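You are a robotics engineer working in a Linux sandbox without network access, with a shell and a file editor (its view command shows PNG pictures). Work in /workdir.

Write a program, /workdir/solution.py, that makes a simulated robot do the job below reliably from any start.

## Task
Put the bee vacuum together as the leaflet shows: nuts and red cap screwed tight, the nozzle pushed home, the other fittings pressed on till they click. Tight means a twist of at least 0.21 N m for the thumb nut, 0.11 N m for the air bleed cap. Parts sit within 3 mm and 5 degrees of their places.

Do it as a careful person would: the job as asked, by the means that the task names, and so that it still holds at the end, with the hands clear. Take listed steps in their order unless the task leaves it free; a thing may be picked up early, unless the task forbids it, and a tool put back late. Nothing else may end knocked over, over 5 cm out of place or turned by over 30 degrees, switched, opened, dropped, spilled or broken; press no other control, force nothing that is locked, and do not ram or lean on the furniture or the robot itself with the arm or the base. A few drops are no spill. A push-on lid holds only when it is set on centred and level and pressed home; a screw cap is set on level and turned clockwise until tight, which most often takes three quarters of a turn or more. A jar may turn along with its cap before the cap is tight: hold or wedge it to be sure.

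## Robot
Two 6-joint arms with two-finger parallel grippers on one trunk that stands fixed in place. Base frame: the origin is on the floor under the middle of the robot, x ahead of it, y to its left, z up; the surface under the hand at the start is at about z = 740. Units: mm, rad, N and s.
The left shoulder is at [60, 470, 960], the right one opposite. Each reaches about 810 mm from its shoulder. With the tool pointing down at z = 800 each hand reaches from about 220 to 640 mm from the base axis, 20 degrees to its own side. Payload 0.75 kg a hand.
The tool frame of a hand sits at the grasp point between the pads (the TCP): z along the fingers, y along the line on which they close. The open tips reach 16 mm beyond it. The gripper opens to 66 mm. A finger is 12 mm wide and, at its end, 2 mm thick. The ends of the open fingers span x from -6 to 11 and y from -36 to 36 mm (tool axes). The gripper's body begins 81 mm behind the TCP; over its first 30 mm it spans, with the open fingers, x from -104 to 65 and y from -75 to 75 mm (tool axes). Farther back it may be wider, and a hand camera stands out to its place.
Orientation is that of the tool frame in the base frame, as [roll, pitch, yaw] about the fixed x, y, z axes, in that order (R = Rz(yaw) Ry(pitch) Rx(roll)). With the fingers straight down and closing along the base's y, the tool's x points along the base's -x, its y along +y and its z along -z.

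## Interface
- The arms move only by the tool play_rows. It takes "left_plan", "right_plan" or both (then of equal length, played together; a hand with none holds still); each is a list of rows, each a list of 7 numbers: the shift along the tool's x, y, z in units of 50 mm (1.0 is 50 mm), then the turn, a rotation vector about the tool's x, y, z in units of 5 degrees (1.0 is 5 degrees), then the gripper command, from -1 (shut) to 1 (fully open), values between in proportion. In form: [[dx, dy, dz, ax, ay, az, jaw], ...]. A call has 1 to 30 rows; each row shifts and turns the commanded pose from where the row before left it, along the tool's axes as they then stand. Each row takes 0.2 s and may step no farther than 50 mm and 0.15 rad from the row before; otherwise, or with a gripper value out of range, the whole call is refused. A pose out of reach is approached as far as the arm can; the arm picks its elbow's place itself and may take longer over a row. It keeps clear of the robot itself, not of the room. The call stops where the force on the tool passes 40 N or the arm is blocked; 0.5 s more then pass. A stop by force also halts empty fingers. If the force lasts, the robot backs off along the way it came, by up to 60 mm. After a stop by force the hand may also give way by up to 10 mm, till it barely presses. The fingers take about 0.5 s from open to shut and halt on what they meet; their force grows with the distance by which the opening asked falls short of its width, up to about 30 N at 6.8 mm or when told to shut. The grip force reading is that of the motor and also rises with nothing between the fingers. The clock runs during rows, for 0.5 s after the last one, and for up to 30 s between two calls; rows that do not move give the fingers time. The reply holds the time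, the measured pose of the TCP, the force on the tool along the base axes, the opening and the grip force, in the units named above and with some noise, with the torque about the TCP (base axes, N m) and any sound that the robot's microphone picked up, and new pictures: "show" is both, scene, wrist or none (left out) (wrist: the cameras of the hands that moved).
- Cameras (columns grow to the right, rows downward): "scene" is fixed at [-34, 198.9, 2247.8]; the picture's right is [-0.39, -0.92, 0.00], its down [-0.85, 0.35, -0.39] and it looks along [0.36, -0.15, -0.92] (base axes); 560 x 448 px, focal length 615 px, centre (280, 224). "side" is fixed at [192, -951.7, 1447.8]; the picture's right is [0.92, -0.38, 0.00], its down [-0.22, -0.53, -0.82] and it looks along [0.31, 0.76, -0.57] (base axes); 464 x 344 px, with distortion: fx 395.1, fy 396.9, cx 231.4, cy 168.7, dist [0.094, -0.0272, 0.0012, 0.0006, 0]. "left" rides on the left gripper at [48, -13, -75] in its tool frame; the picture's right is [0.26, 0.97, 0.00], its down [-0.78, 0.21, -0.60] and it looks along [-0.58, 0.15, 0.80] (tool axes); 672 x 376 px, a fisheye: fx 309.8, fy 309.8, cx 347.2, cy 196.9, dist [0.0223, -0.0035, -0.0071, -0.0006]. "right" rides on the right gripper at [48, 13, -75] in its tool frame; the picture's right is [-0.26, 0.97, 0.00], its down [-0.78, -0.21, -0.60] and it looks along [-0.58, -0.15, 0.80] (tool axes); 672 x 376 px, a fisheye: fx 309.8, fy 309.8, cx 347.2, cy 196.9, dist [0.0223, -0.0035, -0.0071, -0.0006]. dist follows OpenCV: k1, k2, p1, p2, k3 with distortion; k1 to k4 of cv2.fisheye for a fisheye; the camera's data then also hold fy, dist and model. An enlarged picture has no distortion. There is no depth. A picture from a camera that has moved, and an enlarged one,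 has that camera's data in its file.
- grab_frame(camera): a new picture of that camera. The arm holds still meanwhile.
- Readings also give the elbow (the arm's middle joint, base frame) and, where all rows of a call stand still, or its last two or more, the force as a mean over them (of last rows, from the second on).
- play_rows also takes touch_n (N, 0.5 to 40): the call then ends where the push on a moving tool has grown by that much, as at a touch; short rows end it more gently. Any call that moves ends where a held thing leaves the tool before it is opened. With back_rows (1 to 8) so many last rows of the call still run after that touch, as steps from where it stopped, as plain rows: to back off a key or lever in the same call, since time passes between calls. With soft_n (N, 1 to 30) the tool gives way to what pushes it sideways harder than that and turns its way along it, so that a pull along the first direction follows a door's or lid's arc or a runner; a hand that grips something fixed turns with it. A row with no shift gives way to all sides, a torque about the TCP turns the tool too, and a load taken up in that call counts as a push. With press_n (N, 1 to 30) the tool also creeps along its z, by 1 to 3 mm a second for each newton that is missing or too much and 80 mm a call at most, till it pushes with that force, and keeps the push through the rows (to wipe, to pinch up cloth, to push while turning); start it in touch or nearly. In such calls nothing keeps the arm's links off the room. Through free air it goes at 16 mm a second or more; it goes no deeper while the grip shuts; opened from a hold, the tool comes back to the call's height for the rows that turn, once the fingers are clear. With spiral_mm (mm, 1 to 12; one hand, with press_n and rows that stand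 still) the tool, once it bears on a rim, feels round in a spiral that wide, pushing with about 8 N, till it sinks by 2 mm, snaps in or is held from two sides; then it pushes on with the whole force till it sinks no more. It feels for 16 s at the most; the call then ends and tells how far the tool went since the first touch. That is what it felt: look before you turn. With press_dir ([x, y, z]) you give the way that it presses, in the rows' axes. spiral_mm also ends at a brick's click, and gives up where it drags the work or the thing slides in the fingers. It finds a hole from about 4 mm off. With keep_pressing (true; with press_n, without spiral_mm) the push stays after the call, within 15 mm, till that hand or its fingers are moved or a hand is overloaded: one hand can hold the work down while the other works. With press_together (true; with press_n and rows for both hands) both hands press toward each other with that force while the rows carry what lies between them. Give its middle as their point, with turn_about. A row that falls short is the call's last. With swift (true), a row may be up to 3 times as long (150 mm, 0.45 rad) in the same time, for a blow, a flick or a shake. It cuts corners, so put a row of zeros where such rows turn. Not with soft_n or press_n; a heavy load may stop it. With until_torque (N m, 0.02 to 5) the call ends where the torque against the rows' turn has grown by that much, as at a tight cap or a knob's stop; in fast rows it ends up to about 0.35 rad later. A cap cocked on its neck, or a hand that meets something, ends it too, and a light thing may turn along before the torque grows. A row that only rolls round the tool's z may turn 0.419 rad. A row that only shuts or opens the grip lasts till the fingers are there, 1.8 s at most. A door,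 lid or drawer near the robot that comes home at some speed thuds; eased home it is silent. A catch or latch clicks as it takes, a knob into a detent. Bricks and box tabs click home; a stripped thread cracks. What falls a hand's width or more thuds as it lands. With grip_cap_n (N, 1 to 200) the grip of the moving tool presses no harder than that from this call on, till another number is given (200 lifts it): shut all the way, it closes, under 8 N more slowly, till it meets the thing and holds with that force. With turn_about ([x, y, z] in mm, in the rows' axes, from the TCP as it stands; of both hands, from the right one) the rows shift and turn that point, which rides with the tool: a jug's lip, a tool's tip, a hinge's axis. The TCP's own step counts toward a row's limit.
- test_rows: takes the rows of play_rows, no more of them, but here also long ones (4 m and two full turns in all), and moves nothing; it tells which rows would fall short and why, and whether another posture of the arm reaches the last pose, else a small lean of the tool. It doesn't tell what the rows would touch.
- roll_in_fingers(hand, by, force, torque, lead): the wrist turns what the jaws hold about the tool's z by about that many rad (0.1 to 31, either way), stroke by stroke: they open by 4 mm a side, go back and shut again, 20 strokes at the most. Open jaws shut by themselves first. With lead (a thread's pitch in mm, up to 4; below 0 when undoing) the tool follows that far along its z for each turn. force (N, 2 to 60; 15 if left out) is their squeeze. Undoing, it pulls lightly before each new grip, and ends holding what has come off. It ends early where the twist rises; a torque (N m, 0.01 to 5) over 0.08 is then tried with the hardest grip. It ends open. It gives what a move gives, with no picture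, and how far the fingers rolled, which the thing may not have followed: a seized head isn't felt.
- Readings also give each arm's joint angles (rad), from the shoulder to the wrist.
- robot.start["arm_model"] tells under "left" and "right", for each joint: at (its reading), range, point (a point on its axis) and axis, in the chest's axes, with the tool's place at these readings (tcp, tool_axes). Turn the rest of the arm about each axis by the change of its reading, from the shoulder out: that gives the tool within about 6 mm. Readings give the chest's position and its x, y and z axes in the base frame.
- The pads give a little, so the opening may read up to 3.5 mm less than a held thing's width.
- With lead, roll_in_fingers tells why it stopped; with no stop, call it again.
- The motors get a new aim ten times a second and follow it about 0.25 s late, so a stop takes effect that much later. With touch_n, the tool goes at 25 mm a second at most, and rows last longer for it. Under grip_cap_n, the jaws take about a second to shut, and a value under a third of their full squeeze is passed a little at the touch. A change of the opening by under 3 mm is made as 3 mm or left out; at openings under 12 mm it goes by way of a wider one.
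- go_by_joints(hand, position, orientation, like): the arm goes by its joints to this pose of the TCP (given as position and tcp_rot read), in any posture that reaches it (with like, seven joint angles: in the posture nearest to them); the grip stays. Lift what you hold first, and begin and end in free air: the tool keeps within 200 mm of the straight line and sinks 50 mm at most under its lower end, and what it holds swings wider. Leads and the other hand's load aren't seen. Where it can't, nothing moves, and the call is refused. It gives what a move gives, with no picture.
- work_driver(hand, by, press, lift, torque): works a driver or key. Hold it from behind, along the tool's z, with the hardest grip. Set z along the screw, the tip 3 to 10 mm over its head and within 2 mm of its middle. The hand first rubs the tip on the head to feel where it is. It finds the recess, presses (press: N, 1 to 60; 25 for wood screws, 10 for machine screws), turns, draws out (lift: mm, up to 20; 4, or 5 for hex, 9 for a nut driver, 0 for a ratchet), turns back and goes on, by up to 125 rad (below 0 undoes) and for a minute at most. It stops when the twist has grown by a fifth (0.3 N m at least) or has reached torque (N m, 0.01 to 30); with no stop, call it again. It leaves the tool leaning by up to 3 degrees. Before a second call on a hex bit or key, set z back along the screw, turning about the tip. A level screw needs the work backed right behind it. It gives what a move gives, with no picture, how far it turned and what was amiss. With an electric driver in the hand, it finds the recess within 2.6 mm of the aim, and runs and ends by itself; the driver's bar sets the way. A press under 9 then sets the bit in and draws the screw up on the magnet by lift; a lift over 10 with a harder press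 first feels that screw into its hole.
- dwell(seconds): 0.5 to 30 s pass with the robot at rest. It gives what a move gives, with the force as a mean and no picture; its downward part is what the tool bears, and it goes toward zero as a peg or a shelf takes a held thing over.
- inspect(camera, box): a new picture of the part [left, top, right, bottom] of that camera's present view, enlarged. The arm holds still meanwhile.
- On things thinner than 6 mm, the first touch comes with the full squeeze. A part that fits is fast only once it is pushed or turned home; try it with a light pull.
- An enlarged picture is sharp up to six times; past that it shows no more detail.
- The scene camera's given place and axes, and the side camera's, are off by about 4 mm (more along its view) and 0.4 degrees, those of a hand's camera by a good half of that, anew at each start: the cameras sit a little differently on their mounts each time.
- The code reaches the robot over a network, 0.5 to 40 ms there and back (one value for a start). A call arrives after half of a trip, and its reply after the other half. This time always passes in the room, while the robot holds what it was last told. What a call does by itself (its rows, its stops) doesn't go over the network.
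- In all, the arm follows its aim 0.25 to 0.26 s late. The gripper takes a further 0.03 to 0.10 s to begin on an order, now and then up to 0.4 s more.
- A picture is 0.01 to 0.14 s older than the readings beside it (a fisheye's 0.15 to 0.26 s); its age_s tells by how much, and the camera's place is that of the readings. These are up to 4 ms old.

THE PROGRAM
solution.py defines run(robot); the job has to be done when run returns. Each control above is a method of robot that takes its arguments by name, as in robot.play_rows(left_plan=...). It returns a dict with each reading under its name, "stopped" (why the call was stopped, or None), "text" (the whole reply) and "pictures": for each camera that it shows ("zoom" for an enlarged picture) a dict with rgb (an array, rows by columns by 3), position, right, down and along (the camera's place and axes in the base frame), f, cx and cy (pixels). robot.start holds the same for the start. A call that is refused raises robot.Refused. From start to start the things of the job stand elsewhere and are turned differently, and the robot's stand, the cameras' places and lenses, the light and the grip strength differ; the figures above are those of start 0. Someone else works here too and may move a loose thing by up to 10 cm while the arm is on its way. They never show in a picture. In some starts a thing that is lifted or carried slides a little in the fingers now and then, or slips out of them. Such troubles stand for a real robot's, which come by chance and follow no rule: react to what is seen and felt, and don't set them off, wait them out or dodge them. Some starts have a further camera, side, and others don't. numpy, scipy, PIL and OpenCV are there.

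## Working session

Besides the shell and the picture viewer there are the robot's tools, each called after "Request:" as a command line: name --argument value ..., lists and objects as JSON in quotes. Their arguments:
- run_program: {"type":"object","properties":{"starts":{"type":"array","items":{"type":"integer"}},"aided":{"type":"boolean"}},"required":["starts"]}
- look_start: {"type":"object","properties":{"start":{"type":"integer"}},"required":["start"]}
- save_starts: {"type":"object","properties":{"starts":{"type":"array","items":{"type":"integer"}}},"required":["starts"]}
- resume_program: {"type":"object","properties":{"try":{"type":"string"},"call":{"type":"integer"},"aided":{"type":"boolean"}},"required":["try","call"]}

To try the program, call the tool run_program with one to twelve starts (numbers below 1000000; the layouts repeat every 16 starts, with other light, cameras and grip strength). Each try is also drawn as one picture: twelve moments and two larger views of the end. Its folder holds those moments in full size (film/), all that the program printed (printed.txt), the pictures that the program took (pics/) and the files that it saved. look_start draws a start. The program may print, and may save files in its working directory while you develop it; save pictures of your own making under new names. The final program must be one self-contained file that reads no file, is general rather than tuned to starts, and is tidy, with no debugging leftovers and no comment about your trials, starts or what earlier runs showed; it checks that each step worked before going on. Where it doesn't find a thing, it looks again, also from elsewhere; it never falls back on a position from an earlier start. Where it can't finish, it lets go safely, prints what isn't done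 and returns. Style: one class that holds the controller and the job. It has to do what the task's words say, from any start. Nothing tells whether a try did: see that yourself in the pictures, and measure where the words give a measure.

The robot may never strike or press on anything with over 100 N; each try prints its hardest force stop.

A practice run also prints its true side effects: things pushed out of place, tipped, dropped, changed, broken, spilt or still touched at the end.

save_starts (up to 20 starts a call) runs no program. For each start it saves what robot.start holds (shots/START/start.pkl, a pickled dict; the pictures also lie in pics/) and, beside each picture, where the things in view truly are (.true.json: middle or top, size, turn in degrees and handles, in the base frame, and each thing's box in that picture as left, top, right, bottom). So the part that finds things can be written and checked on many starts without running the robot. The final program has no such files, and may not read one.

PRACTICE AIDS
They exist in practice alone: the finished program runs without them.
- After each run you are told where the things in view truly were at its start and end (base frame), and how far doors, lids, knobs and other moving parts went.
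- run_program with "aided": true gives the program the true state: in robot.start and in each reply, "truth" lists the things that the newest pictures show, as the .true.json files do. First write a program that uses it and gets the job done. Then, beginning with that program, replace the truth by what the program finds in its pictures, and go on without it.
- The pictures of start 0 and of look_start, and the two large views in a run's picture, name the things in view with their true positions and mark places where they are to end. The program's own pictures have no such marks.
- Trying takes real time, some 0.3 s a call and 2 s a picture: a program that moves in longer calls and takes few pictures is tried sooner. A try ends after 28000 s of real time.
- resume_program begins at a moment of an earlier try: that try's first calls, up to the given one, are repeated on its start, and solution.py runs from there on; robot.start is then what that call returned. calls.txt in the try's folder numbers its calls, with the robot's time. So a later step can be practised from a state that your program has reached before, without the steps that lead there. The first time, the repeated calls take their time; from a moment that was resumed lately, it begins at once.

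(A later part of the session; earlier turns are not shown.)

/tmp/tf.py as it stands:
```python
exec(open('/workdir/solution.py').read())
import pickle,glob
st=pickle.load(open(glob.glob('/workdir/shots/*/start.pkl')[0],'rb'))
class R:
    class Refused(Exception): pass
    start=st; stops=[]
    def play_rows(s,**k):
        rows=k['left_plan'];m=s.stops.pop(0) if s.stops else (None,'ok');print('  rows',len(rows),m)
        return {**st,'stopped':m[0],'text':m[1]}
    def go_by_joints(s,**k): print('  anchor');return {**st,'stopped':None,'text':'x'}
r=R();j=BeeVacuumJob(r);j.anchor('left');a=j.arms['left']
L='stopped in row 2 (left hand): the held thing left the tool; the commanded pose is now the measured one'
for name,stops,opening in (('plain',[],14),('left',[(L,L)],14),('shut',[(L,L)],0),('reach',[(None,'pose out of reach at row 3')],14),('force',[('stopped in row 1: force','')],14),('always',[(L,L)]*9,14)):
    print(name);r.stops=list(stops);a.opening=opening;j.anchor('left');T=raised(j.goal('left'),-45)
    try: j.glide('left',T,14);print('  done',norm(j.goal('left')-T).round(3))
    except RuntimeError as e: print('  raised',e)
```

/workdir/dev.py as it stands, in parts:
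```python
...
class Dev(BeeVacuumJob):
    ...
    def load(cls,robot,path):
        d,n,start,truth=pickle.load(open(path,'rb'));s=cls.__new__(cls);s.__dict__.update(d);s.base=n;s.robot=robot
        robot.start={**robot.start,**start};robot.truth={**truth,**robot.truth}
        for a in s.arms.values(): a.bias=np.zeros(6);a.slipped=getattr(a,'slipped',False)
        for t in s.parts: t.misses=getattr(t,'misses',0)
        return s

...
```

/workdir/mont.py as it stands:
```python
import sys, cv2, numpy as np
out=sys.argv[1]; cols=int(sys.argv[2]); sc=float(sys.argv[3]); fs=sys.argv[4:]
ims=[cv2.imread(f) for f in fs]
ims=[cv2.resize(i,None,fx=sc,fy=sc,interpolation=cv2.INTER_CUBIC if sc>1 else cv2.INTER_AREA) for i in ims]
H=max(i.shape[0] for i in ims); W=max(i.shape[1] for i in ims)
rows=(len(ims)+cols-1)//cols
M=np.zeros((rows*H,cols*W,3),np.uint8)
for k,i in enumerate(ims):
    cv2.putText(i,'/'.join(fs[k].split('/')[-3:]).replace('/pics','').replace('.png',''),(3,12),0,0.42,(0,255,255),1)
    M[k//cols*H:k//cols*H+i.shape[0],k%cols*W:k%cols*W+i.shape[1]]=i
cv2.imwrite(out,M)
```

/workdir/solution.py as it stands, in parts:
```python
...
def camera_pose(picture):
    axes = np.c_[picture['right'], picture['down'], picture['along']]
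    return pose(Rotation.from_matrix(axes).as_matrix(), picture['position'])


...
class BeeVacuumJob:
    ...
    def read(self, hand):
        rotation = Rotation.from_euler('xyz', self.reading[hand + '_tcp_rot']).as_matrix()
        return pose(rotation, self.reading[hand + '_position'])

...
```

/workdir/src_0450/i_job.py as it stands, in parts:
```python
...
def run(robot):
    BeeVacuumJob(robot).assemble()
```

```bash
cd /workdir && sed -i "s/norm(j.goal('left')-T).round(3)/round(norm((j.goal('left')-T).ravel()),3)/" /tmp/tf.py && python /tmp/tf.py; diff solution_A.py solution.py
```

```text
  anchor
plain
  anchor
  rows 10 (None, 'ok')
  done 0.0
left
  anchor
  rows 10 ('stopped in row 2 (left hand): the held thing left the tool; the commanded pose is now the measured one', 'stopped in row 2 (left hand): the held thing left the tool; the commanded pose is now the measured one')
  anchor
  anchor
  rows 9 (None, 'ok')
  done 0.0
shut
  anchor
  rows 10 ('stopped in row 2 (left hand): the held thing left the tool; the commanded pose is now the measured one', 'stopped in row 2 (left hand): the held thing left the tool; the commanded pose is now the measured one')
  anchor
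  raised the left arm was stopped: stopped in row 2 (left hand): the held thing left the tool; the commanded pose is now the measured one
reach
  anchor
  rows 10 (None, 'pose out of reach at row 3')
  anchor
  rows 7 (None, 'ok')
  done 0.0
force
  anchor
  rows 10 ('stopped in row 1: force', '')
  anchor
  raised the left arm was stopped: stopped in row 1: force
always
  anchor
  rows 10 ('stopped in row 2 (left hand): the held thing left the tool; the commanded pose is now the measured one', 'stopped in row 2 (left hand): the held thing left the tool; the commanded pose is now the measured one')
  anchor
  anchor
  rows 9 ('stopped in row 2 (left hand): the held thing left the tool; the commanded pose is now the measured one', 'stopped in row 2 (left hand): the held thing left the tool; the commanded pose is now the measured one')
  anchor
  anchor
  rows 6 ('stopped in row 2 (left hand): the held thing left the tool; the commanded pose is now the measured one', 'stopped in row 2 (left hand): the held thing left the tool; the commanded pose is now the measured one')
  anchor
  anchor
  rows 2 ('stopped in row 2 (left hand): the held thing left the tool; the commanded pose is now the measured one', 'stopped in row 2 (left hand): the held thing left the tool; the commanded pose is now the measured one')
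  anchor
  anchor
  done 0.0
921a922
>     least = max(least, 0.75) if kind == 'nut' else least  # so plain an outline is easily mimicked by knots and grass
930c931,932
<             if found.colour > 0.2 and found.share > least and (best is None or found.quality > best.quality):
---
>             telling = found.share > (least if found.colour > 0.2 else 0.88) and found.colour > 0.03  # glare bleaches colours
>             if telling and (best is None or found.quality > best.quality):
1012c1014
<         shortfalls = 0
---
>         shortfalls, goal = 0, arm.goal
1020,1023c1022,1026
<             if self.reading['stopped']:
<                 raise RuntimeError(f"the {hand} arm was stopped: {self.reading['stopped']}")
<             short = re.search(r'out of reach.*?row (\d+)', self.reading['text'])
<             aims = aims[int(short[1]) + 2 * shortfalls if short else 30:]
---
>             stopped = self.reading['stopped']
>             if stopped and (arm.held or not arm.opening or 'left the tool' not in stopped):  # open fingers may leave a thing
>                 raise RuntimeError(f'the {hand} arm was stopped: {stopped}')
>             short = re.search(r'(?:out of reach.*?|stopped in )row (\d+)', stopped or self.reading['text'])
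>             aims = aims[int(short[1]) - bool(stopped) + 2 * shortfalls if short else 30:]
1025c1028
<                 goal, shortfalls = arm.goal, shortfalls + 1
---
>                 shortfalls += 1
1092c1095
<                 if 'force' not in self.reading['stopped']:
---
>                 if 'force' not in (self.reading['stopped'] or ''):
1415c1418
<             thing.lost = on_table(thing)
---
>             thing.lost, thing.misses = on_table(thing), 2 * bool(self.troubles)
1653a1657
>         thing.lost, thing.misses = on_table(thing), thing.misses + 1
```

Request:
run_program --starts '[63,73,66,69,70,76]'

```text
start 63: the program ran to its end; ended at 1892 s after 1243 calls; force stops 0; side effects: none; picture: runs/080_start63/film.png
truly, at the start (base frame, mm): vacuum can middle [483.0, -110.0, 808.0], turned -90.0 degrees; mesh catch cage middle [698.0, 74.0, 790.0], turned -168.0 degrees; seal ring middle [418.0, 111.0, 744.0], turned -89.0 degrees; vacuum top plate middle [378.0, -347.0, 753.0], turned -1.0 degrees; fan filter middle [440.0, 260.0, 749.0], turned -53.0 degrees; suction nozzle middle [450.0, -534.0, 765.0], turned -90.0 degrees; catch cage top middle [570.0, 151.0, 751.0], turned -90.0 degrees; thumb nut middle [506.0, 291.0, 748.0], turned 78.0 degrees; thumb nut middle [349.0, -22.0, 748.0], turned -95.0 degrees; thumb nut middle [312.0, 272.0, 748.0], turned -9.0 degrees; air bleed cap middle [584.0, 268.0, 748.0], turned -144.0 degrees; fan motor middle [330.0, -115.0, 777.0], turned -125.0 degrees; exhaust muffler middle [631.0, -164.0, 753.0], turned -14.0 degrees; battery pack middle [578.0, -272.0, 765.0], turned -93.0 degrees; inlet elbow middle [598.0, -388.0, 761.0], turned -152.0 degrees; bee vacuum leaflet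 middle [812.0, -324.0, 873.0], turned -90.0 degrees
truly, at the end (base frame, mm): vacuum can middle [377.0, 139.0, 808.0], turned -61.0 degrees; mesh catch cage middle [365.0, 133.0, 796.0], turned -16.0 degrees; seal ring middle [367.0, 132.0, 859.0], turned -69.0 degrees; vacuum top plate middle [379.0, 139.0, 876.0], turned -61.0 degrees; fan filter middle [367.0, 183.0, 878.0], turned -71.0 degrees; suction nozzle middle [282.0, 86.0, 922.0], turned -60.0 degrees; catch cage top middle [365.0, 133.0, 851.0], turned -106.0 degrees; thumb nut middle [292.0, 197.0, 877.0], turned 129.0 degrees; thumb nut middle [382.0, 36.0, 877.0], turned 28.0 degrees; thumb nut middle [452.0, 180.0, 877.0], turned 146.0 degrees; air bleed cap middle [317.0, 105.0, 877.0], turned -26.0 degrees; fan motor middle [366.0, 182.0, 907.0], turned -99.0 degrees; exhaust muffler middle [366.0, 183.0, 947.0], turned 62.0 degrees; battery pack middle [408.0, 99.0, 894.0], turned -61.0 degrees; inlet elbow middle [342.0, 119.0, 903.0], turned -61.0 degrees
Cap: trying again, since the left hand is held up by something.
Nozzle: trying again, since the nozzle is not home.
The bee vacuum is put together.

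start 73: the program ran to its end; ended at 1930 s after 1283 calls; force stops 0; side effects: none; picture: runs/080_start73/film.png
truly, at the start (base frame, mm): vacuum can middle [452.0, 141.0, 808.0], turned -88.0 degrees; mesh catch cage middle [402.0, 536.0, 790.0], turned -98.0 degrees; seal ring middle [398.0, 355.0, 744.0], turned -86.0 degrees; vacuum top plate middle [413.0, -103.0, 753.0], turned 101.0 degrees; fan filter middle [278.0, 495.0, 749.0], turned 77.0 degrees; suction nozzle middle [400.0, -284.0, 765.0], turned -90.0 degrees; catch cage top middle [675.0, 401.0, 751.0], turned -175.0 degrees; thumb nut middle [249.0, 319.0, 748.0], turned -134.0 degrees; thumb nut middle [558.0, 599.0, 748.0], turned -166.0 degrees; thumb nut middle [544.0, 316.0, 748.0], turned -15.0 degrees; air bleed cap middle [427.0, 674.0, 748.0], turned -132.0 degrees; fan motor middle [669.0, 284.0, 777.0], turned 85.0 degrees; exhaust muffler middle [288.0, -322.0, 753.0], turned 4.0 degrees; battery pack middle [595.0, 137.0, 765.0], turned 150.0 degrees; inlet elbow middle [548.0, -291.0, 757.0], turned 28.0 degrees; bee vacuum leaflet middle [753.0, -64.0, 873.0], turned -91.0 degrees
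truly, at the end (base frame, mm): vacuum can middle [378.0, 147.0, 808.0], turned -57.0 degrees; mesh catch cage middle [365.0, 140.0, 796.0], turned -114.0 degrees; seal ring middle [367.0, 139.0, 859.0], turned -164.0 degrees; vacuum top plate middle [379.0, 147.0, 876.0], turned -58.0 degrees; fan filter middle [365.0, 190.0, 878.0], turned 22.0 degrees; suction nozzle middle [287.0, 88.0, 922.0], turned -55.0 degrees; catch cage top middle [365.0, 140.0, 851.0], turned 172.0 degrees; thumb nut middle [449.0, 193.0, 877.0], turned 6.0 degrees; thumb nut middle [388.0, 44.0, 877.0], turned 177.0 degrees; thumb nut middle [289.0, 199.0, 877.0], turned 100.0 degrees; air bleed cap middle [319.0, 109.0, 877.0], turned -54.0 degrees; fan motor middle [364.0, 190.0, 907.0], turned 59.0 degrees; exhaust muffler middle [364.0, 190.0, 947.0], turned 48.0 degrees; battery pack middle [411.0, 109.0, 894.0], turned 122.0 degrees; inlet elbow middle [344.0, 125.0, 903.0], turned -58.0 degrees; honeycomb pack middle [350.0, -810.0, 753.0], turned -86.0 degrees
Muffler: trying again, since the muffler is not where it was seen.
The bee vacuum is put together.

start 66: the program ran to its end; ended at 2024 s after 1193 calls; force stops 0; side effects: bv pipe on the floor; picture: runs/080_start66/film.png
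truly, at the start (base frame, mm): vacuum can middle [484.0, 67.0, 808.0], turned -91.0 degrees; mesh catch cage middle [711.0, 279.0, 790.0], turned -89.0 degrees; seal ring middle [378.0, 313.0, 744.0], turned -82.0 degrees; vacuum top plate middle [403.0, -174.0, 753.0], turned -86.0 degrees; fan filter middle [435.0, 494.0, 749.0], turned 36.0 degrees; suction nozzle middle [450.0, -334.0, 765.0], turned -90.0 degrees; catch cage top middle [567.0, 405.0, 751.0], turned -101.0 degrees; thumb nut middle [562.0, 496.0, 748.0], turned 87.0 degrees; thumb nut middle [672.0, 461.0, 748.0], turned -142.0 degrees; thumb nut middle [545.0, 247.0, 748.0], turned -80.0 degrees; air bleed cap middle [379.0, 627.0, 748.0], turned 18.0 degrees; fan motor middle [658.0, 6.0, 777.0], turned -77.0 degrees; exhaust muffler middle [426.0, -436.0, 753.0], turned -81.0 degrees; battery pack middle [556.0, -247.0, 765.0], turned -176.0 degrees; inlet elbow middle [316.0, -424.0, 761.0], turned -89.0 degrees
truly, at the end (base frame, mm): vacuum can middle [371.0, 137.0, 808.0], turned -65.0 degrees; mesh catch cage middle [361.0, 131.0, 796.0], turned -67.0 degrees; seal ring middle [358.0, 131.0, 859.0], turned -59.0 degrees; vacuum top plate middle [371.0, 137.0, 876.0], turned -65.0 degrees; fan filter middle [363.0, 181.0, 878.0], turned -13.0 degrees; suction nozzle middle [450.0, -334.0, 765.0], turned -90.0 degrees; catch cage top middle [361.0, 131.0, 851.0], turned -121.0 degrees; thumb nut middle [448.0, 174.0, 877.0], turned -159.0 degrees; thumb nut middle [368.0, 34.0, 877.0], turned -111.0 degrees; thumb nut middle [290.0, 200.0, 877.0], turned 11.0 degrees; air bleed cap middle [307.0, 107.0, 877.0], turned 90.0 degrees; fan motor middle [361.0, 181.0, 906.0], turned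 173.0 degrees; exhaust muffler middle [361.0, 181.0, 947.0], turned -131.0 degrees; battery pack middle [398.0, 95.0, 894.0], turned 115.0 degrees; inlet elbow middle [214.0, -464.0, 17.0], turned -130.0 degrees; honeycomb pack middle [400.0, -860.0, 753.0], turned -86.0 degrees
Ring: trying again, since the ring is not where it was seen.
Elbow: trying again, since the elbow does not sit in its seat.
Elbow: trying again, since the elbow does not sit in its seat.
Elbow: trying again, since the elbow is not where it was seen.
Elbow: trying again, since no hand can bring the elbow to its place.
Elbow: trying again, since the fingers shut to 0.0 mm on the elbow.
Giving up, since no hand can bring the elbow to its place. Not done: elbow, nozzle.

start 69: the program ran to its end; ended at 1939 s after 1345 calls; force stops 0; side effects: none; picture: runs/080_start69/film.png
truly, at the start (base frame, mm): vacuum can middle [441.0, 139.0, 808.0], turned -89.0 degrees; mesh catch cage middle [489.0, 317.0, 790.0], turned -89.0 degrees; seal ring middle [326.0, 364.0, 744.0], turned -3.0 degrees; vacuum top plate middle [404.0, -108.0, 753.0], turned 6.0 degrees; fan filter middle [395.0, 588.0, 749.0], turned -158.0 degrees; suction nozzle middle [400.0, -284.0, 765.0], turned -90.0 degrees; catch cage top middle [638.0, 438.0, 751.0], turned -59.0 degrees; thumb nut middle [440.0, 513.0, 748.0], turned 3.0 degrees; thumb nut middle [615.0, 224.0, 748.0], turned 99.0 degrees; thumb nut middle [242.0, 170.0, 748.0], turned -84.0 degrees; air bleed cap middle [531.0, 672.0, 748.0], turned -39.0 degrees; fan motor middle [638.0, 118.0, 777.0], turned 76.0 degrees; exhaust muffler middle [427.0, -416.0, 753.0], turned 130.0 degrees; battery pack middle [573.0, -90.0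, 765.0], turned 178.0 degrees; inlet elbow middle [557.0, -377.0, 761.0], turned 55.0 degrees; bee vacuum leaflet middle [758.0, -155.0, 873.0], turned -80.0 degrees
truly, at the end (base frame, mm): vacuum can middle [370.0, 143.0, 808.0], turned -59.0 degrees; mesh catch cage middle [360.0, 136.0, 796.0], turned -72.0 degrees; seal ring middle [359.0, 136.0, 859.0], turned 13.0 degrees; vacuum top plate middle [370.0, 144.0, 876.0], turned -59.0 degrees; fan filter middle [356.0, 187.0, 878.0], turned -146.0 degrees; suction nozzle middle [277.0, 86.0, 922.0], turned -56.0 degrees; catch cage top middle [360.0, 136.0, 851.0], turned -72.0 degrees; thumb nut middle [442.0, 187.0, 877.0], turned 93.0 degrees; thumb nut middle [378.0, 40.0, 877.0], turned -155.0 degrees; thumb nut middle [282.0, 197.0, 877.0], turned -2.0 degrees; air bleed cap middle [310.0, 107.0, 877.0], turned 49.0 degrees; fan motor middle [356.0, 187.0, 907.0], turned 70.0 degrees; exhaust muffler middle [356.0, 187.0, 947.0], turned 72.0 degrees; battery pack middle [400.0, 105.0, 894.0], turned 120.0 degrees; inlet elbow middle [334.0, 122.0, 903.0], turned -58.0 degrees; honeycomb pack middle [350.0, -810.0, 753.0], turned -86.0 degrees
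Placing the can: trying again, since the fingers do not get round the nut.
Filter: trying again, since the filter does not sit in its seat.
Filter: trying again, since the filter does not sit in its seat.
Filter: trying again, since the filter does not sit in its seat.
The bee vacuum is put together.

start 70: the program ran to its end; ended at 1951 s after 1253 calls; force stops 0; side effects: none; picture: runs/080_start70/film.png
truly, at the start (base frame, mm): vacuum can middle [472.0, 0.0, 808.0], turned 92.0 degrees; mesh catch cage middle [429.0, 201.0, 790.0], turned -70.0 degrees; seal ring middle [255.0, 203.0, 744.0], turned -172.0 degrees; vacuum top plate middle [291.0, -288.0, 753.0], turned -89.0 degrees; fan filter middle [307.0, 335.0, 749.0], turned -96.0 degrees; suction nozzle middle [350.0, -434.0, 765.0], turned -90.0 degrees; catch cage top middle [574.0, 350.0, 751.0], turned 57.0 degrees; thumb nut middle [292.0, -5.0, 748.0], turned 57.0 degrees; thumb nut middle [369.0, 402.0, 748.0], turned 30.0 degrees; thumb nut middle [365.0, 352.0, 748.0], turned 97.0 degrees; air bleed cap middle [432.0, 411.0, 748.0], turned 140.0 degrees; fan motor middle [473.0, -287.0, 777.0], turned -133.0 degrees; exhaust muffler middle [461.0, -199.0, 753.0], turned -5.0 degrees; battery pack middle [553.0, -339.0, 765.0], turned -65.0 degrees; inlet elbow middle [476.0, -566.0, 761.0], turned -46.0 degrees
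truly, at the end (base frame, mm): vacuum can middle [366.0, 140.0, 808.0], turned -69.0 degrees; mesh catch cage middle [356.0, 136.0, 796.0], turned 108.0 degrees; seal ring middle [355.0, 136.0, 859.0], turned -82.0 degrees; vacuum top plate middle [367.0, 139.0, 876.0], turned -69.0 degrees; fan filter middle [361.0, 183.0, 878.0], turned -118.0 degrees; suction nozzle middle [265.0, 99.0, 921.0], turned -67.0 degrees; catch cage top middle [356.0, 136.0, 851.0], turned -129.0 degrees; thumb nut middle [356.0, 37.0, 877.0], turned -165.0 degrees; thumb nut middle [446.0, 171.0, 877.0], turned -174.0 degrees; thumb nut middle [290.0, 209.0, 877.0], turned 5.0 degrees; air bleed cap middle [301.0, 114.0, 877.0], turned -101.0 degrees; fan motor middle [361.0, 184.0, 907.0], turned -28.0 degrees; exhaust muffler middle [361.0, 184.0, 947.0], turned 121.0 degrees; battery pack middle [391.0, 96.0, 894.0], turned 110.0 degrees; inlet elbow middle [328.0, 124.0, 903.0], turned -69.0 degrees; honeycomb pack middle [300.0, -960.0, 753.0], turned -86.0 degrees
Cage: trying again, since the cage is not where it was seen.
Filter: trying again, since the filter does not sit in its seat.
The bee vacuum is put together.

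start 76: the program ran to its end; ended at 1837 s after 1202 calls; force stops 0; side effects: none; picture: runs/080_start76/film.png
truly, at the start (base frame, mm): vacuum can middle [409.0, -63.0, 808.0], turned -93.0 degrees; mesh catch cage middle [640.0, 67.0, 790.0], turned -4.0 degrees; seal ring middle [332.0, 152.0, 744.0], turned -92.0 degrees; vacuum top plate middle [352.0, -327.0, 753.0], turned -85.0 degrees; fan filter middle [288.0, 320.0, 749.0], turned -69.0 degrees; suction nozzle middle [400.0, -484.0, 765.0], turned -90.0 degrees; catch cage top middle [532.0, 308.0, 751.0], turned 77.0 degrees; thumb nut middle [410.0, 361.0, 748.0], turned 57.0 degrees; thumb nut middle [374.0, 513.0, 748.0], turned -99.0 degrees; thumb nut middle [373.0, 303.0, 748.0], turned -124.0 degrees; air bleed cap middle [367.0, 425.0, 748.0], turned -96.0 degrees; fan motor middle [589.0, -76.0, 777.0], turned -146.0 degrees; exhaust muffler middle [567.0, -219.0, 753.0], turned 39.0 degrees; battery pack middle [535.0, -355.0, 765.0], turned 110.0 degrees; inlet elbow middle [544.0, -573.0, 761.0], turned 94.0 degrees; bee vacuum leaflet middle [763.0, -297.0, 873.0], turned -89.0 degrees
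truly, at the end (base frame, mm): vacuum can middle [355.0, 139.0, 808.0], turned -65.0 degrees; mesh catch cage middle [341.0, 133.0, 796.0], turned -43.0 degrees; seal ring middle [342.0, 134.0, 859.0], turned -138.0 degrees; vacuum top plate middle [355.0, 139.0, 876.0], turned -65.0 degrees; fan filter middle [347.0, 182.0, 878.0], turned -122.0 degrees; suction nozzle middle [257.0, 90.0, 922.0], turned -62.0 degrees; catch cage top middle [341.0, 133.0, 851.0], turned 57.0 degrees; thumb nut middle [352.0, 36.0, 877.0], turned 89.0 degrees; thumb nut middle [432.0, 175.0, 877.0], turned -10.0 degrees; thumb nut middle [274.0, 202.0, 877.0], turned -70.0 degrees; air bleed cap middle [292.0, 108.0, 877.0], turned 20.0 degrees; fan motor middle [346.0, 183.0, 907.0], turned -80.0 degrees; exhaust muffler middle [346.0, 183.0, 947.0], turned 142.0 degrees; battery pack middle [383.0, 97.0, 894.0], turned -65.0 degrees; inlet elbow middle [318.0, 120.0, 903.0], turned -64.0 degrees
The bee vacuum is put together.
```

```bash
cd /workdir; cp solution.py solution_B.py; ls runs/080_start66/ runs/080_start66/film; ls runs/080_start66/pics | wc -l; tail -230 runs/080_start66/calls.txt | cut -c1-110 | awk '{printf "%s | ", $0; if (NR%3==0) print ""}'
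```

```text
runs/080_start66/:
calls.txt
film
film.png
pics
printed.txt
solution.py

runs/080_start66/film:
00_0s.png
01_61s.png
02_139s.png
03_220s.png
04_334s.png
05_521s.png
06_804s.png
07_991s.png
08_1223s.png
09_1508s.png
10_1808s.png
11_2024s.png
710
964 1490.6 s play_rows | 965 1490.6 s inspect | 966 1490.7 s inspect | 
967 1492.4 s play_rows | 968 1493.1 s play_rows | 969 1493.8 s play_rows | 
970 1494.6 s play_rows | 971 1495.3 s play_rows | 972 1496.2 s play_rows | 
973 1497.2 s play_rows | 974 1498.1 s play_rows | 975 1499.1 s play_rows | 
976 1500.0 s play_rows | 977 1500.9 s play_rows | 978 1501.9 s play_rows | 
979 1502.8 s play_rows | 980 1503.7 s play_rows | 981 1504.7 s play_rows | 
982 1505.6 s play_rows | 983 1506.6 s play_rows | 984 1507.5 s play_rows | 
985 1508.4 s play_rows | 986 1508.5 s inspect | 987 1510.2 s play_rows | 
988 1512.8 s play_rows | 989 1519.7 s play_rows | 990 1526.2 s play_rows | 
991 1529.2 s play_rows | 992 1529.2 s inspect | 993 1536.5 s play_rows | 
994 1538.0 s play_rows | 995 1538.0 s inspect | 996 1540.6 s play_rows | 
997 1540.6 s inspect | 998 1541.5 s play_rows | 999 1544.6 s play_rows | 
1000 1545.3 s play_rows | 1001 1546.1 s play_rows | 1002 1547.4 s play_rows | 
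1003 1549.8 s play_rows | 1004 1549.8 s inspect | 1005 1556.7 s play_rows | 
1006 1560.2 s play_rows | 1007 1560.2 s inspect | 1008 1560.3 s inspect | 
1009 1560.4 s inspect | 1010 1562.8 s play_rows | 1011 1562.8 s inspect | 
1012 1562.9 s inspect | 1013 1565.1 s play_rows | 1014 1565.9 s play_rows | 
1015 1566.6 s play_rows | 1016 1567.3 s play_rows | 1017 1568.1 s play_rows | 
1018 1568.8 s play_rows | 1019 1569.5 s play_rows | 1020 1570.3 s play_rows | 
1021 1571.2 s play_rows | 1022 1572.2 s play_rows | 1023 1573.1 s play_rows | 
1024 1574.0 s play_rows | 1025 1575.0 s play_rows | 1026 1575.9 s play_rows | 
1027 1576.8 s play_rows | 1028 1577.8 s play_rows | 1029 1578.7 s play_rows | 
1030 1579.6 s play_rows | 1031 1580.6 s play_rows | 1032 1581.5 s play_rows | 
1033 1582.4 s play_rows | 1034 1583.4 s play_rows | 1035 1584.3 s play_rows | 
1036 1585.5 s play_rows | 1037 1586.8 s play_rows | 1038 1589.5 s play_rows | 
1039 1589.5 s inspect | 1040 1589.9 s inspect | 1041 1591.6 s play_rows | 
1042 1594.3 s play_rows | 1043 1599.9 s play_rows | 1044 1606.5 s play_rows | 
1045 1613.0 s play_rows | 1046 1614.5 s play_rows | 1047 1614.5 s grab_frame | 
1048 1614.6 s inspect | 1049 1614.6 s inspect | 1050 1614.7 s inspect | 
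1051 1614.7 s inspect | 1052 1614.7 s inspect | 1053 1614.8 s inspect | 
1054 1614.8 s inspect | 1055 1614.8 s inspect | 1056 1614.8 s inspect | 
1057 1622.5 s play_rows | 1058 1627.8 s play_rows | 1059 1627.8 s inspect | 
1060 1631.5 s play_rows | 1061 1631.5 s inspect | 1062 1633.9 s play_rows | 
1063 1633.9 s inspect | 1064 1634.8 s play_rows | 1065 1637.7 s play_rows | 
1066 1638.5 s play_rows | 1067 1639.8 s play_rows | 1068 1642.2 s play_rows | 
1069 1642.2 s inspect | 1070 1647.0 s play_rows | 1071 1647.0 s inspect | 
1072 1647.1 s inspect | 1073 1647.2 s inspect | 1074 1649.7 s play_rows | 
1075 1649.7 s inspect | 1076 1649.8 s inspect | 1077 1652.6 s play_rows | 
1078 1653.4 s play_rows | 1079 1654.3 s play_rows | 1080 1655.2 s play_rows | 
1081 1656.2 s play_rows | 1082 1657.1 s play_rows | 1083 1658.0 s play_rows | 
1084 1659.0 s play_rows | 1085 1659.9 s play_rows | 1086 1660.8 s play_rows | 
1087 1661.8 s play_rows | 1088 1662.7 s play_rows | 1089 1663.7 s play_rows | 
1090 1664.6 s play_rows | 1091 1665.9 s play_rows | 1092 1668.7 s play_rows | 
1093 1668.7 s inspect | 1094 1669.9 s inspect | 1095 1671.6 s play_rows | 
1096 1674.3 s play_rows | 1097 1680.9 s play_rows | 1098 1686.0 s play_rows | 
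1099 1686.1 s grab_frame | 1100 1686.1 s inspect | 1101 1686.1 s inspect | 
1102 1686.2 s inspect | 1103 1686.2 s inspect | 1104 1686.2 s inspect | 
1105 1686.2 s inspect | 1106 1686.3 s inspect | 1107 1686.3 s inspect | 
1108 1686.3 s inspect | 1109 1695.1 s play_rows | 1110 1697.6 s play_rows | 
1111 1697.7 s inspect | 1112 1705.0 s play_rows | 1113 1706.3 s play_rows | 
1114 1706.3 s inspect | 1115 1714.0 s play_rows | 1116 1717.5 s play_rows | 
1117 1717.5 s grab_frame | 1118 1717.6 s inspect | 1119 1717.6 s inspect | 
1120 1717.6 s inspect | 1121 1717.7 s inspect | 1122 1717.7 s inspect | 
1123 1717.7 s inspect | 1124 1717.8 s inspect | 1125 1717.8 s inspect | 
1126 1717.8 s inspect | 1127 1754.5 s play_rows | 1128 1755.5 s play_rows | 
1129 1755.5 s inspect | 1130 1757.1 s inspect | 1131 1764.3 s play_rows | 
1132 1764.3 s inspect | 1133 1789.8 s play_rows | 1134 1791.3 s play_rows | 
1135 1791.3 s inspect | 1136 1796.1 s play_rows | 1137 1799.0 s play_rows | 
1138 1805.6 s play_rows | 1139 1808.3 s play_rows | 1140 1808.3 s grab_frame | 
1141 1808.4 s inspect | 1142 1808.4 s inspect | 1143 1808.4 s inspect | 
1144 1808.5 s inspect | 1145 1808.5 s inspect | 1146 1808.5 s inspect | 
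1147 1808.6 s inspect | 1148 1808.6 s inspect | 1149 1808.6 s inspect | 
1150 1844.0 s play_rows | 1151 1844.0 s inspect | 1152 1862.6 s play_rows | 
1153 1862.7 s inspect | 1154 1890.4 s play_rows | 1155 1890.4 s inspect | 
1156 1899.6 s play_rows | 1157 1902.0 s play_rows | 1158 1902.0 s inspect | 
1159 1912.3 s play_rows | 1160 1917.4 s play_rows | 1161 1917.4 s inspect | 
1162 1924.8 s play_rows | 1163 1931.3 s play_rows | 1164 1936.1 s play_rows | 
1165 1936.1 s inspect | 1166 1938.5 s play_rows | 1167 1938.6 s inspect | 
1168 1939.5 s play_rows | 1169 1942.5 s play_rows | 1170 1943.8 s play_rows | 
1171 1945.1 s play_rows | 1172 1947.9 s play_rows | 1173 1954.4 s play_rows | 
1174 1958.0 s play_rows | 1175 1958.0 s grab_frame | 1176 1958.0 s inspect | 
1177 1958.1 s inspect | 1178 1958.1 s inspect | 1179 1958.1 s inspect | 
1180 1958.2 s inspect | 1181 1958.2 s inspect | 1182 1958.2 s inspect | 
1183 1958.2 s inspect | 1184 1958.3 s inspect | 1185 1994.0 s play_rows | 
1186 1994.0 s inspect | 1187 2005.7 s play_rows | 1188 2007.3 s play_rows | 
1189 2007.3 s inspect | 1190 2012.0 s play_rows | 1191 2014.7 s play_rows | 
1192 2021.3 s play_rows | 1193 2024.0 s play_rows | 
```

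View /workdir/runs/080_start66/film.png

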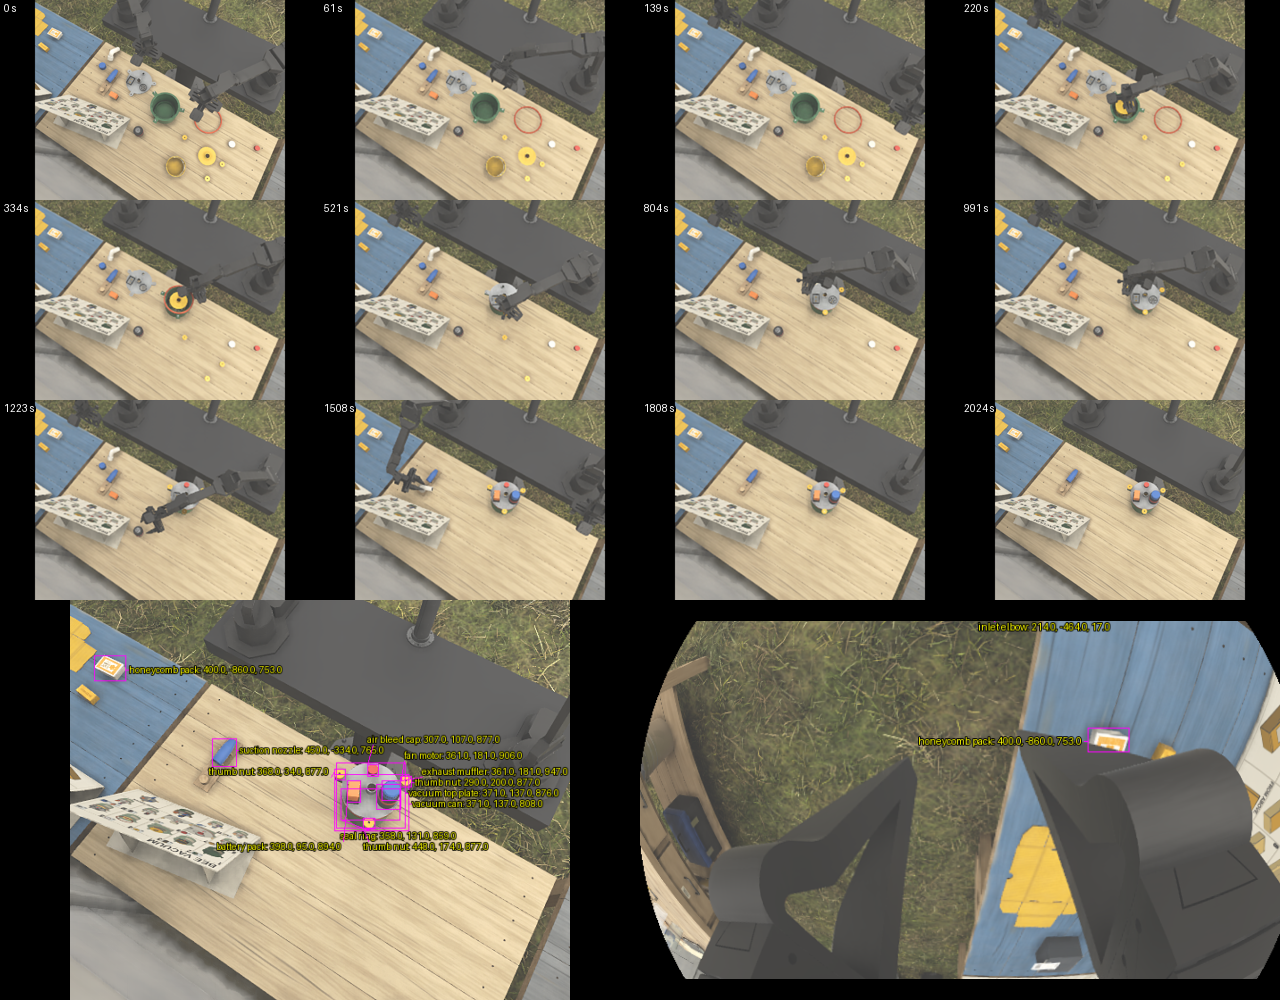

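```bash
cd /workdir && python - <<'EOF'
import glob,os,json,subprocess
fs=sorted(glob.glob('runs/080_start66/pics/*.png'),key=lambda f:int(os.path.basename(f).split('_')[0]))
sc=[i for i,f in enumerate(fs) if 'scene' in f];print([os.path.basename(fs[i]) for i in sc])
a,b,c=sc[-5],sc[-4],sc[-3]
sel=fs[a-4:a+1]+fs[b-7:b+1]+fs[b+10:c+1]
print([os.path.basename(f) for f in sel])
subprocess.run(['python','mont.py','/tmp/m.png','4','0.5',*sel])
EOF
```

```text
['000_scene.png', '009_scene.png', '167_scene.png', '1108_scene.png', '1160_scene.png', '1178_scene.png', '1202_scene.png', '1238_scene.png']
['1071_zoom.png', '1072_zoom.png', '1100_zoom.png', '1101_zoom.png', '1108_scene.png', '1132_zoom.png', '1133_zoom.png', '1134_zoom.png', '1136_zoom.png', '1137_zoom.png', '1154_zoom.png', '1155_zoom.png', '1160_scene.png', '1172_zoom.png', '1175_zoom.png', '1178_scene.png']
```

View /tmp/m.png

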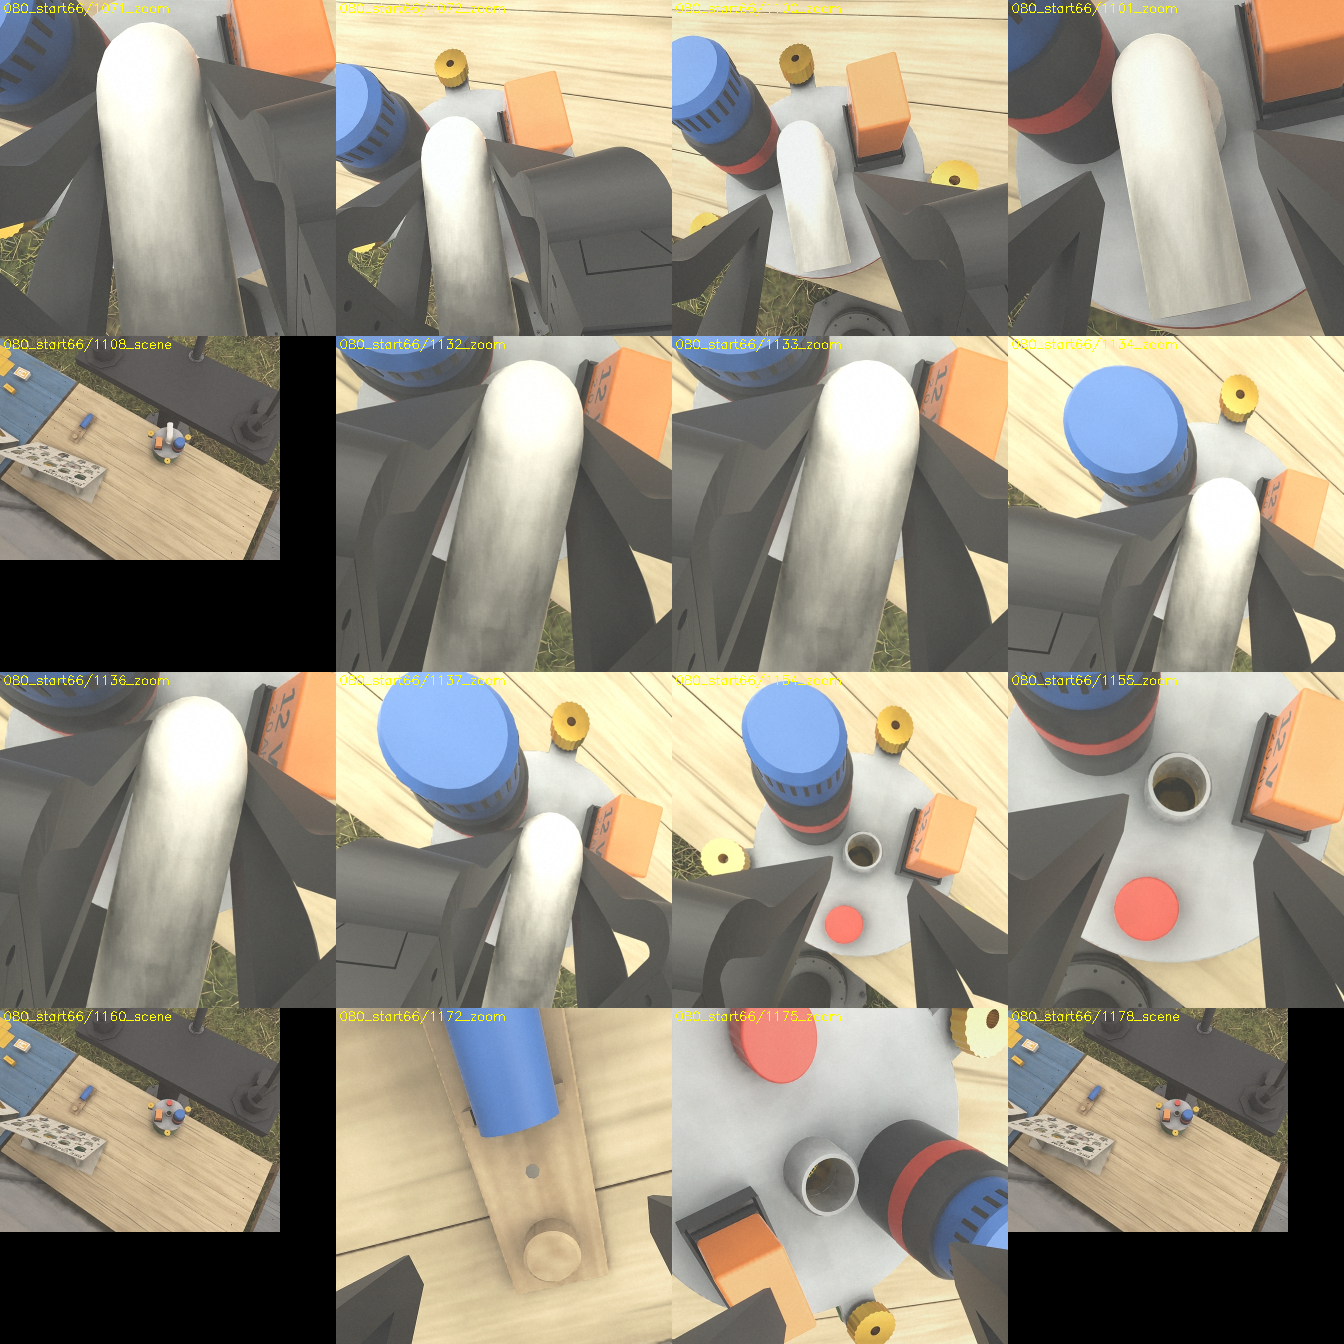

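```bash
cd /workdir && cat > /tmp/dp.py <<'EOF'
exec(open('/workdir/solution.py').read())
import json,glob,os
def cam(p): return camera_pose(json.load(open(p)))
def tool(d,n,hand):
    j=json.load(open(f'{d}/pics/{n}_zoom.json'))
    return j
d='runs/080_start66'
for a,b in ((1072,1100),(1137,1154)):
    for n in (a,b):
        j=json.load(open(f'{d}/pics/{n}_zoom.json'));print(n,{k:(np.round(v,2).tolist() if k in('position','along') else v) for k,v in j.items() if k in ('position','along','camera')})
print([os.path.basename(f) for f in sorted(glob.glob(d+'/pics/*.png'),key=lambda f:int(os.path.basename(f).split('_')[0])) if 1040<int(os.path.basename(f).split('_')[0])<1160])
for n in (1068,1069,1071,1072,1100,1101,1120,1122,1124,1130,1132,1133,1134,1136,1137,1154,1155):
    try: j=json.load(open(f'{d}/pics/{n}_zoom.json'));print(n,np.round(j['position'],1),np.round(j['along'],2))
    except FileNotFoundError: pass
EOF
python /tmp/dp.py; grep -h "elbow" -A4 runs/07[3-8]*/printed.txt | grep -i "inserted\|Elbow" | head -60; grep -n "^FEELING_ROUND\|^GENTLE" src/*.py; sed -n 96,104p src/e_parts.py
```

```text
1072 {'position': [337.3, 99.4, 1015.5], 'along': [0.09, 0.23, -0.97]}
1100 {'position': [297.0, 78.1, 1029.0], 'along': [0.09, 0.24, -0.97]}
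1137 {'position': [334.1, 127.7, 1024.4], 'along': [0.1, -0.14, -0.98]}
1154 {'position': [305.7, 110.8, 1069.9], 'along': [0.12, -0.15, -0.98]}
['1046_zoom.png', '1052_zoom.png', '1055_zoom.png', '1057_zoom.png', '1064_zoom.png', '1067_zoom.png', '1068_zoom.png', '1069_zoom.png', '1071_zoom.png', '1072_zoom.png', '1100_zoom.png', '1101_zoom.png', '1108_scene.png', '1109_zoom.png', '1110_zoom.png', '1111_zoom.png', '1112_zoom.png', '1113_zoom.png', '1114_zoom.png', '1115_zoom.png', '1116_zoom.png', '1117_zoom.png', '1120_zoom.png', '1122_zoom.png', '1124_zoom.png', '1130_zoom.png', '1132_zoom.png', '1133_zoom.png', '1134_zoom.png', '1136_zoom.png', '1137_zoom.png', '1154_zoom.png', '1155_zoom.png']
1068 [ 337.3  102.4 1035.5] [ 0.09  0.22 -0.97]
1069 [ 337.3  102.4 1035.5] [ 0.09  0.22 -0.97]
1071 [ 337.3   99.4 1015.5] [ 0.09  0.23 -0.97]
1072 [ 337.3   99.4 1015.5] [ 0.09  0.23 -0.97]
1100 [ 297.    78.1 1029. ] [ 0.09  0.24 -0.97]
1101 [ 297.    78.1 1029.1] [ 0.09  0.24 -0.97]
1120 [ 342.7  128.9 1072.5] [ 0.05 -0.17 -0.98]
1122 [ 282.9   98.4 1087. ] [ 0.09 -0.16 -0.98]
1124 [ 307.1  109.1 1052.1] [ 0.1  -0.14 -0.99]
1130 [ 335.6  126.6 1023.9] [ 0.1  -0.13 -0.99]
1132 [ 335.2  128.5 1043. ] [ 0.1  -0.14 -0.98]
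1133 [ 335.2  128.5 1042.9] [ 0.1  -0.14 -0.98]
1134 [ 335.2  128.5 1042.9] [ 0.1  -0.14 -0.98]
1136 [ 334.1  127.7 1024.4] [ 0.1  -0.14 -0.98]
1137 [ 334.1  127.7 1024.4] [ 0.1  -0.14 -0.98]
1154 [ 305.7  110.8 1069.9] [ 0.12 -0.15 -0.98]
1155 [ 305.7  110.8 1070.4] [ 0.12 -0.15 -0.98]
# 22 elbow: call 1081 clock 1609 cpu 72 ov234
 shift elbow right to [ 558. -383.]
 take elbow right at [ 488.46 -475.17] tilt 23 clock 1619.9
   inserted, short 0.2 clicks 4
 take elbow right at [ 559.26 -382.53] tilt 55 clock 1668.8
!! call 1133 ov248 put_on>carry_to the elbow has slid too far in the fingers
Trying again, since the elbow has slid too far in the fingers.
   inserted, short -0.6 clicks 4
# 22 elbow: call 1170 clock 1751 cpu 85 ov253
 shift elbow right to [ 559. -383.]
 take elbow right at [ 557.64 -385.75] tilt 9 clock 1770.4
   inserted, short -0.2 clicks 4
 take elbow right at [ 558.77 -382.56] tilt 48 clock 1830.8
# 22 elbow: call 1245 clock 1862 cpu 98 ov267
 shift elbow right to [ 559. -383.]
 take elbow right at [ 557.77 -385.97] tilt 9 clock 1880.2
   inserted, short -0.2 clicks 4
 take elbow right at [ 559.73 -382.28] tilt 55 clock 1932.6
   inserted, short 0.1 clicks 5
   measured elbow (array([  0.07,   0.19, 129.5 ]), 'lean 0.2')
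   TRUE on can elbow [  0.3   0.5 128.5] tilt 0 yaw 0
# 22 elbow: call 1137 clock 1711 cpu 89 ov244
 shift elbow right to [ 511. -485.]
 take elbow right at [ 500.7  -576.55] tilt 32 clock 1722.1
   inserted, short -0.6 clicks 4
 take elbow right at [ 508.38 -485.14] tilt 55 clock 1779.2
# 22 elbow: call 1208 clock 1834 cpu 102 ov257
 shift elbow right to [ 509. -485.]
 take elbow right at [289.87 -66.57] tilt 24 clock 1852.3
!! call 1214 ov259 put_on>fetch>shift>shift>take>take>lay_hold>approach the elbow cannot be taken as planned
Trying again, since the elbow cannot be taken as planned.
# 22 elbow: call 1229 clock 1883 cpu 112 ov259
 shift elbow right to [ 506. -485.]
 take elbow right at [289.78 -66.57] tilt 24 clock 1900.2
!! call 1235 ov261 put_on>fetch>shift>shift>take>take>lay_hold>approach the elbow cannot be taken as planned
Trying again, since the elbow cannot be taken as planned.
# 22 elbow: call 1250 clock 1931 cpu 123 ov261
 shift elbow right to [ 506. -485.]
 take elbow right at [289.82 -66.56] tilt 24 clock 1948.6
!! call 1256 ov263 put_on>fetch>shift>shift>take>take>lay_hold>approach the elbow cannot be taken as planned
Trying again, since the elbow cannot be taken as planned.
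# 22 elbow: call 1271 clock 1980 cpu 133 ov263
 shift elbow right to [ 506. -485.]
 take elbow right at [289.82 -66.58] tilt 24 clock 1997.3
!! call 1277 ov265 put_on>fetch>shift>shift>take>take>lay_hold>approach the elbow cannot be taken as planned
Giving up, since the elbow cannot be taken as planned. Not done: elbow, nozzle.
Giving up, since the ring cannot be taken as planned. Not done: ring, placing the can, plate, nut 1, nut 2, nut 3, tightening nut 1, tightening nut 2, tightening nut 3, checking nut 1, checking nut 2, checking nut 3, cap, tightening the cap, filter, motor, battery, muffler, elbow, nozzle.
# 22 elbow: call 1092 clock 1641 cpu 73 ov244
 shift elbow right to [ 563. -533.]
 take elbow right at [ 502.63 -629.22] tilt 7 clock 1652.8
   inserted, short 0.8 clicks 4
 take elbow right at [ 563.04 -534.09] tilt 48 clock 1707.8
!! call 1136 ov255 put_on>fetch>take>take>lay_hold>approach the elbow cannot be taken as planned
Trying again, since the elbow cannot be taken as planned.
# 22 elbow: call 1151 clock 1738 cpu 83 ov255
 take elbow right at [ 563.84 -534.89] tilt 48 clock 1760.7
   inserted, short 3.4 clicks 5
   measured elbow (array([ -0.13,   1.05, 129.12]), 'lean 0.5')
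   TRUE on can elbow [  0.4   1.8 128.5] tilt 0 yaw 0
Giving up, since the fingers shut to 0.0 mm on the filter. Not done: filter, motor, battery, muffler, elbow, nozzle.
src/e_parts.py:9:GENTLE = 7.0  # N, the most that a part is pushed with before it has entered its seat
src/e_parts.py:17:FEELING_ROUND = ((0, 0), (0, 0), (1.3, 0), (-1.3, 0), (0, 1.3), (0, -1.3), (2.6, 0), (-2.6, 0), (0, 2.6), (0, -2.6))
    return thing.kind in TOPPLED and thing.kind != 'nozzle' and lean_of(thing.T) > 1


def sits(kind, seat, T, short=np.inf):
    """Whether a part at pose T is in its seat, or ready to be pressed home. short: by how much the hand fell short of that."""
    spec, off = PARTS[kind], inv(seat) @ T
    return (norm(off[:2, 3]) < 3 and off[2, 3] > -7 and min(off[2, 3], short) < (6 if spec.thumb else 2)
            and lean_of(off) < (8 if spec.thumb else 4) * DEG and (spec.round or abs(np.sin(yaw_of(off))) < 0.1))
```

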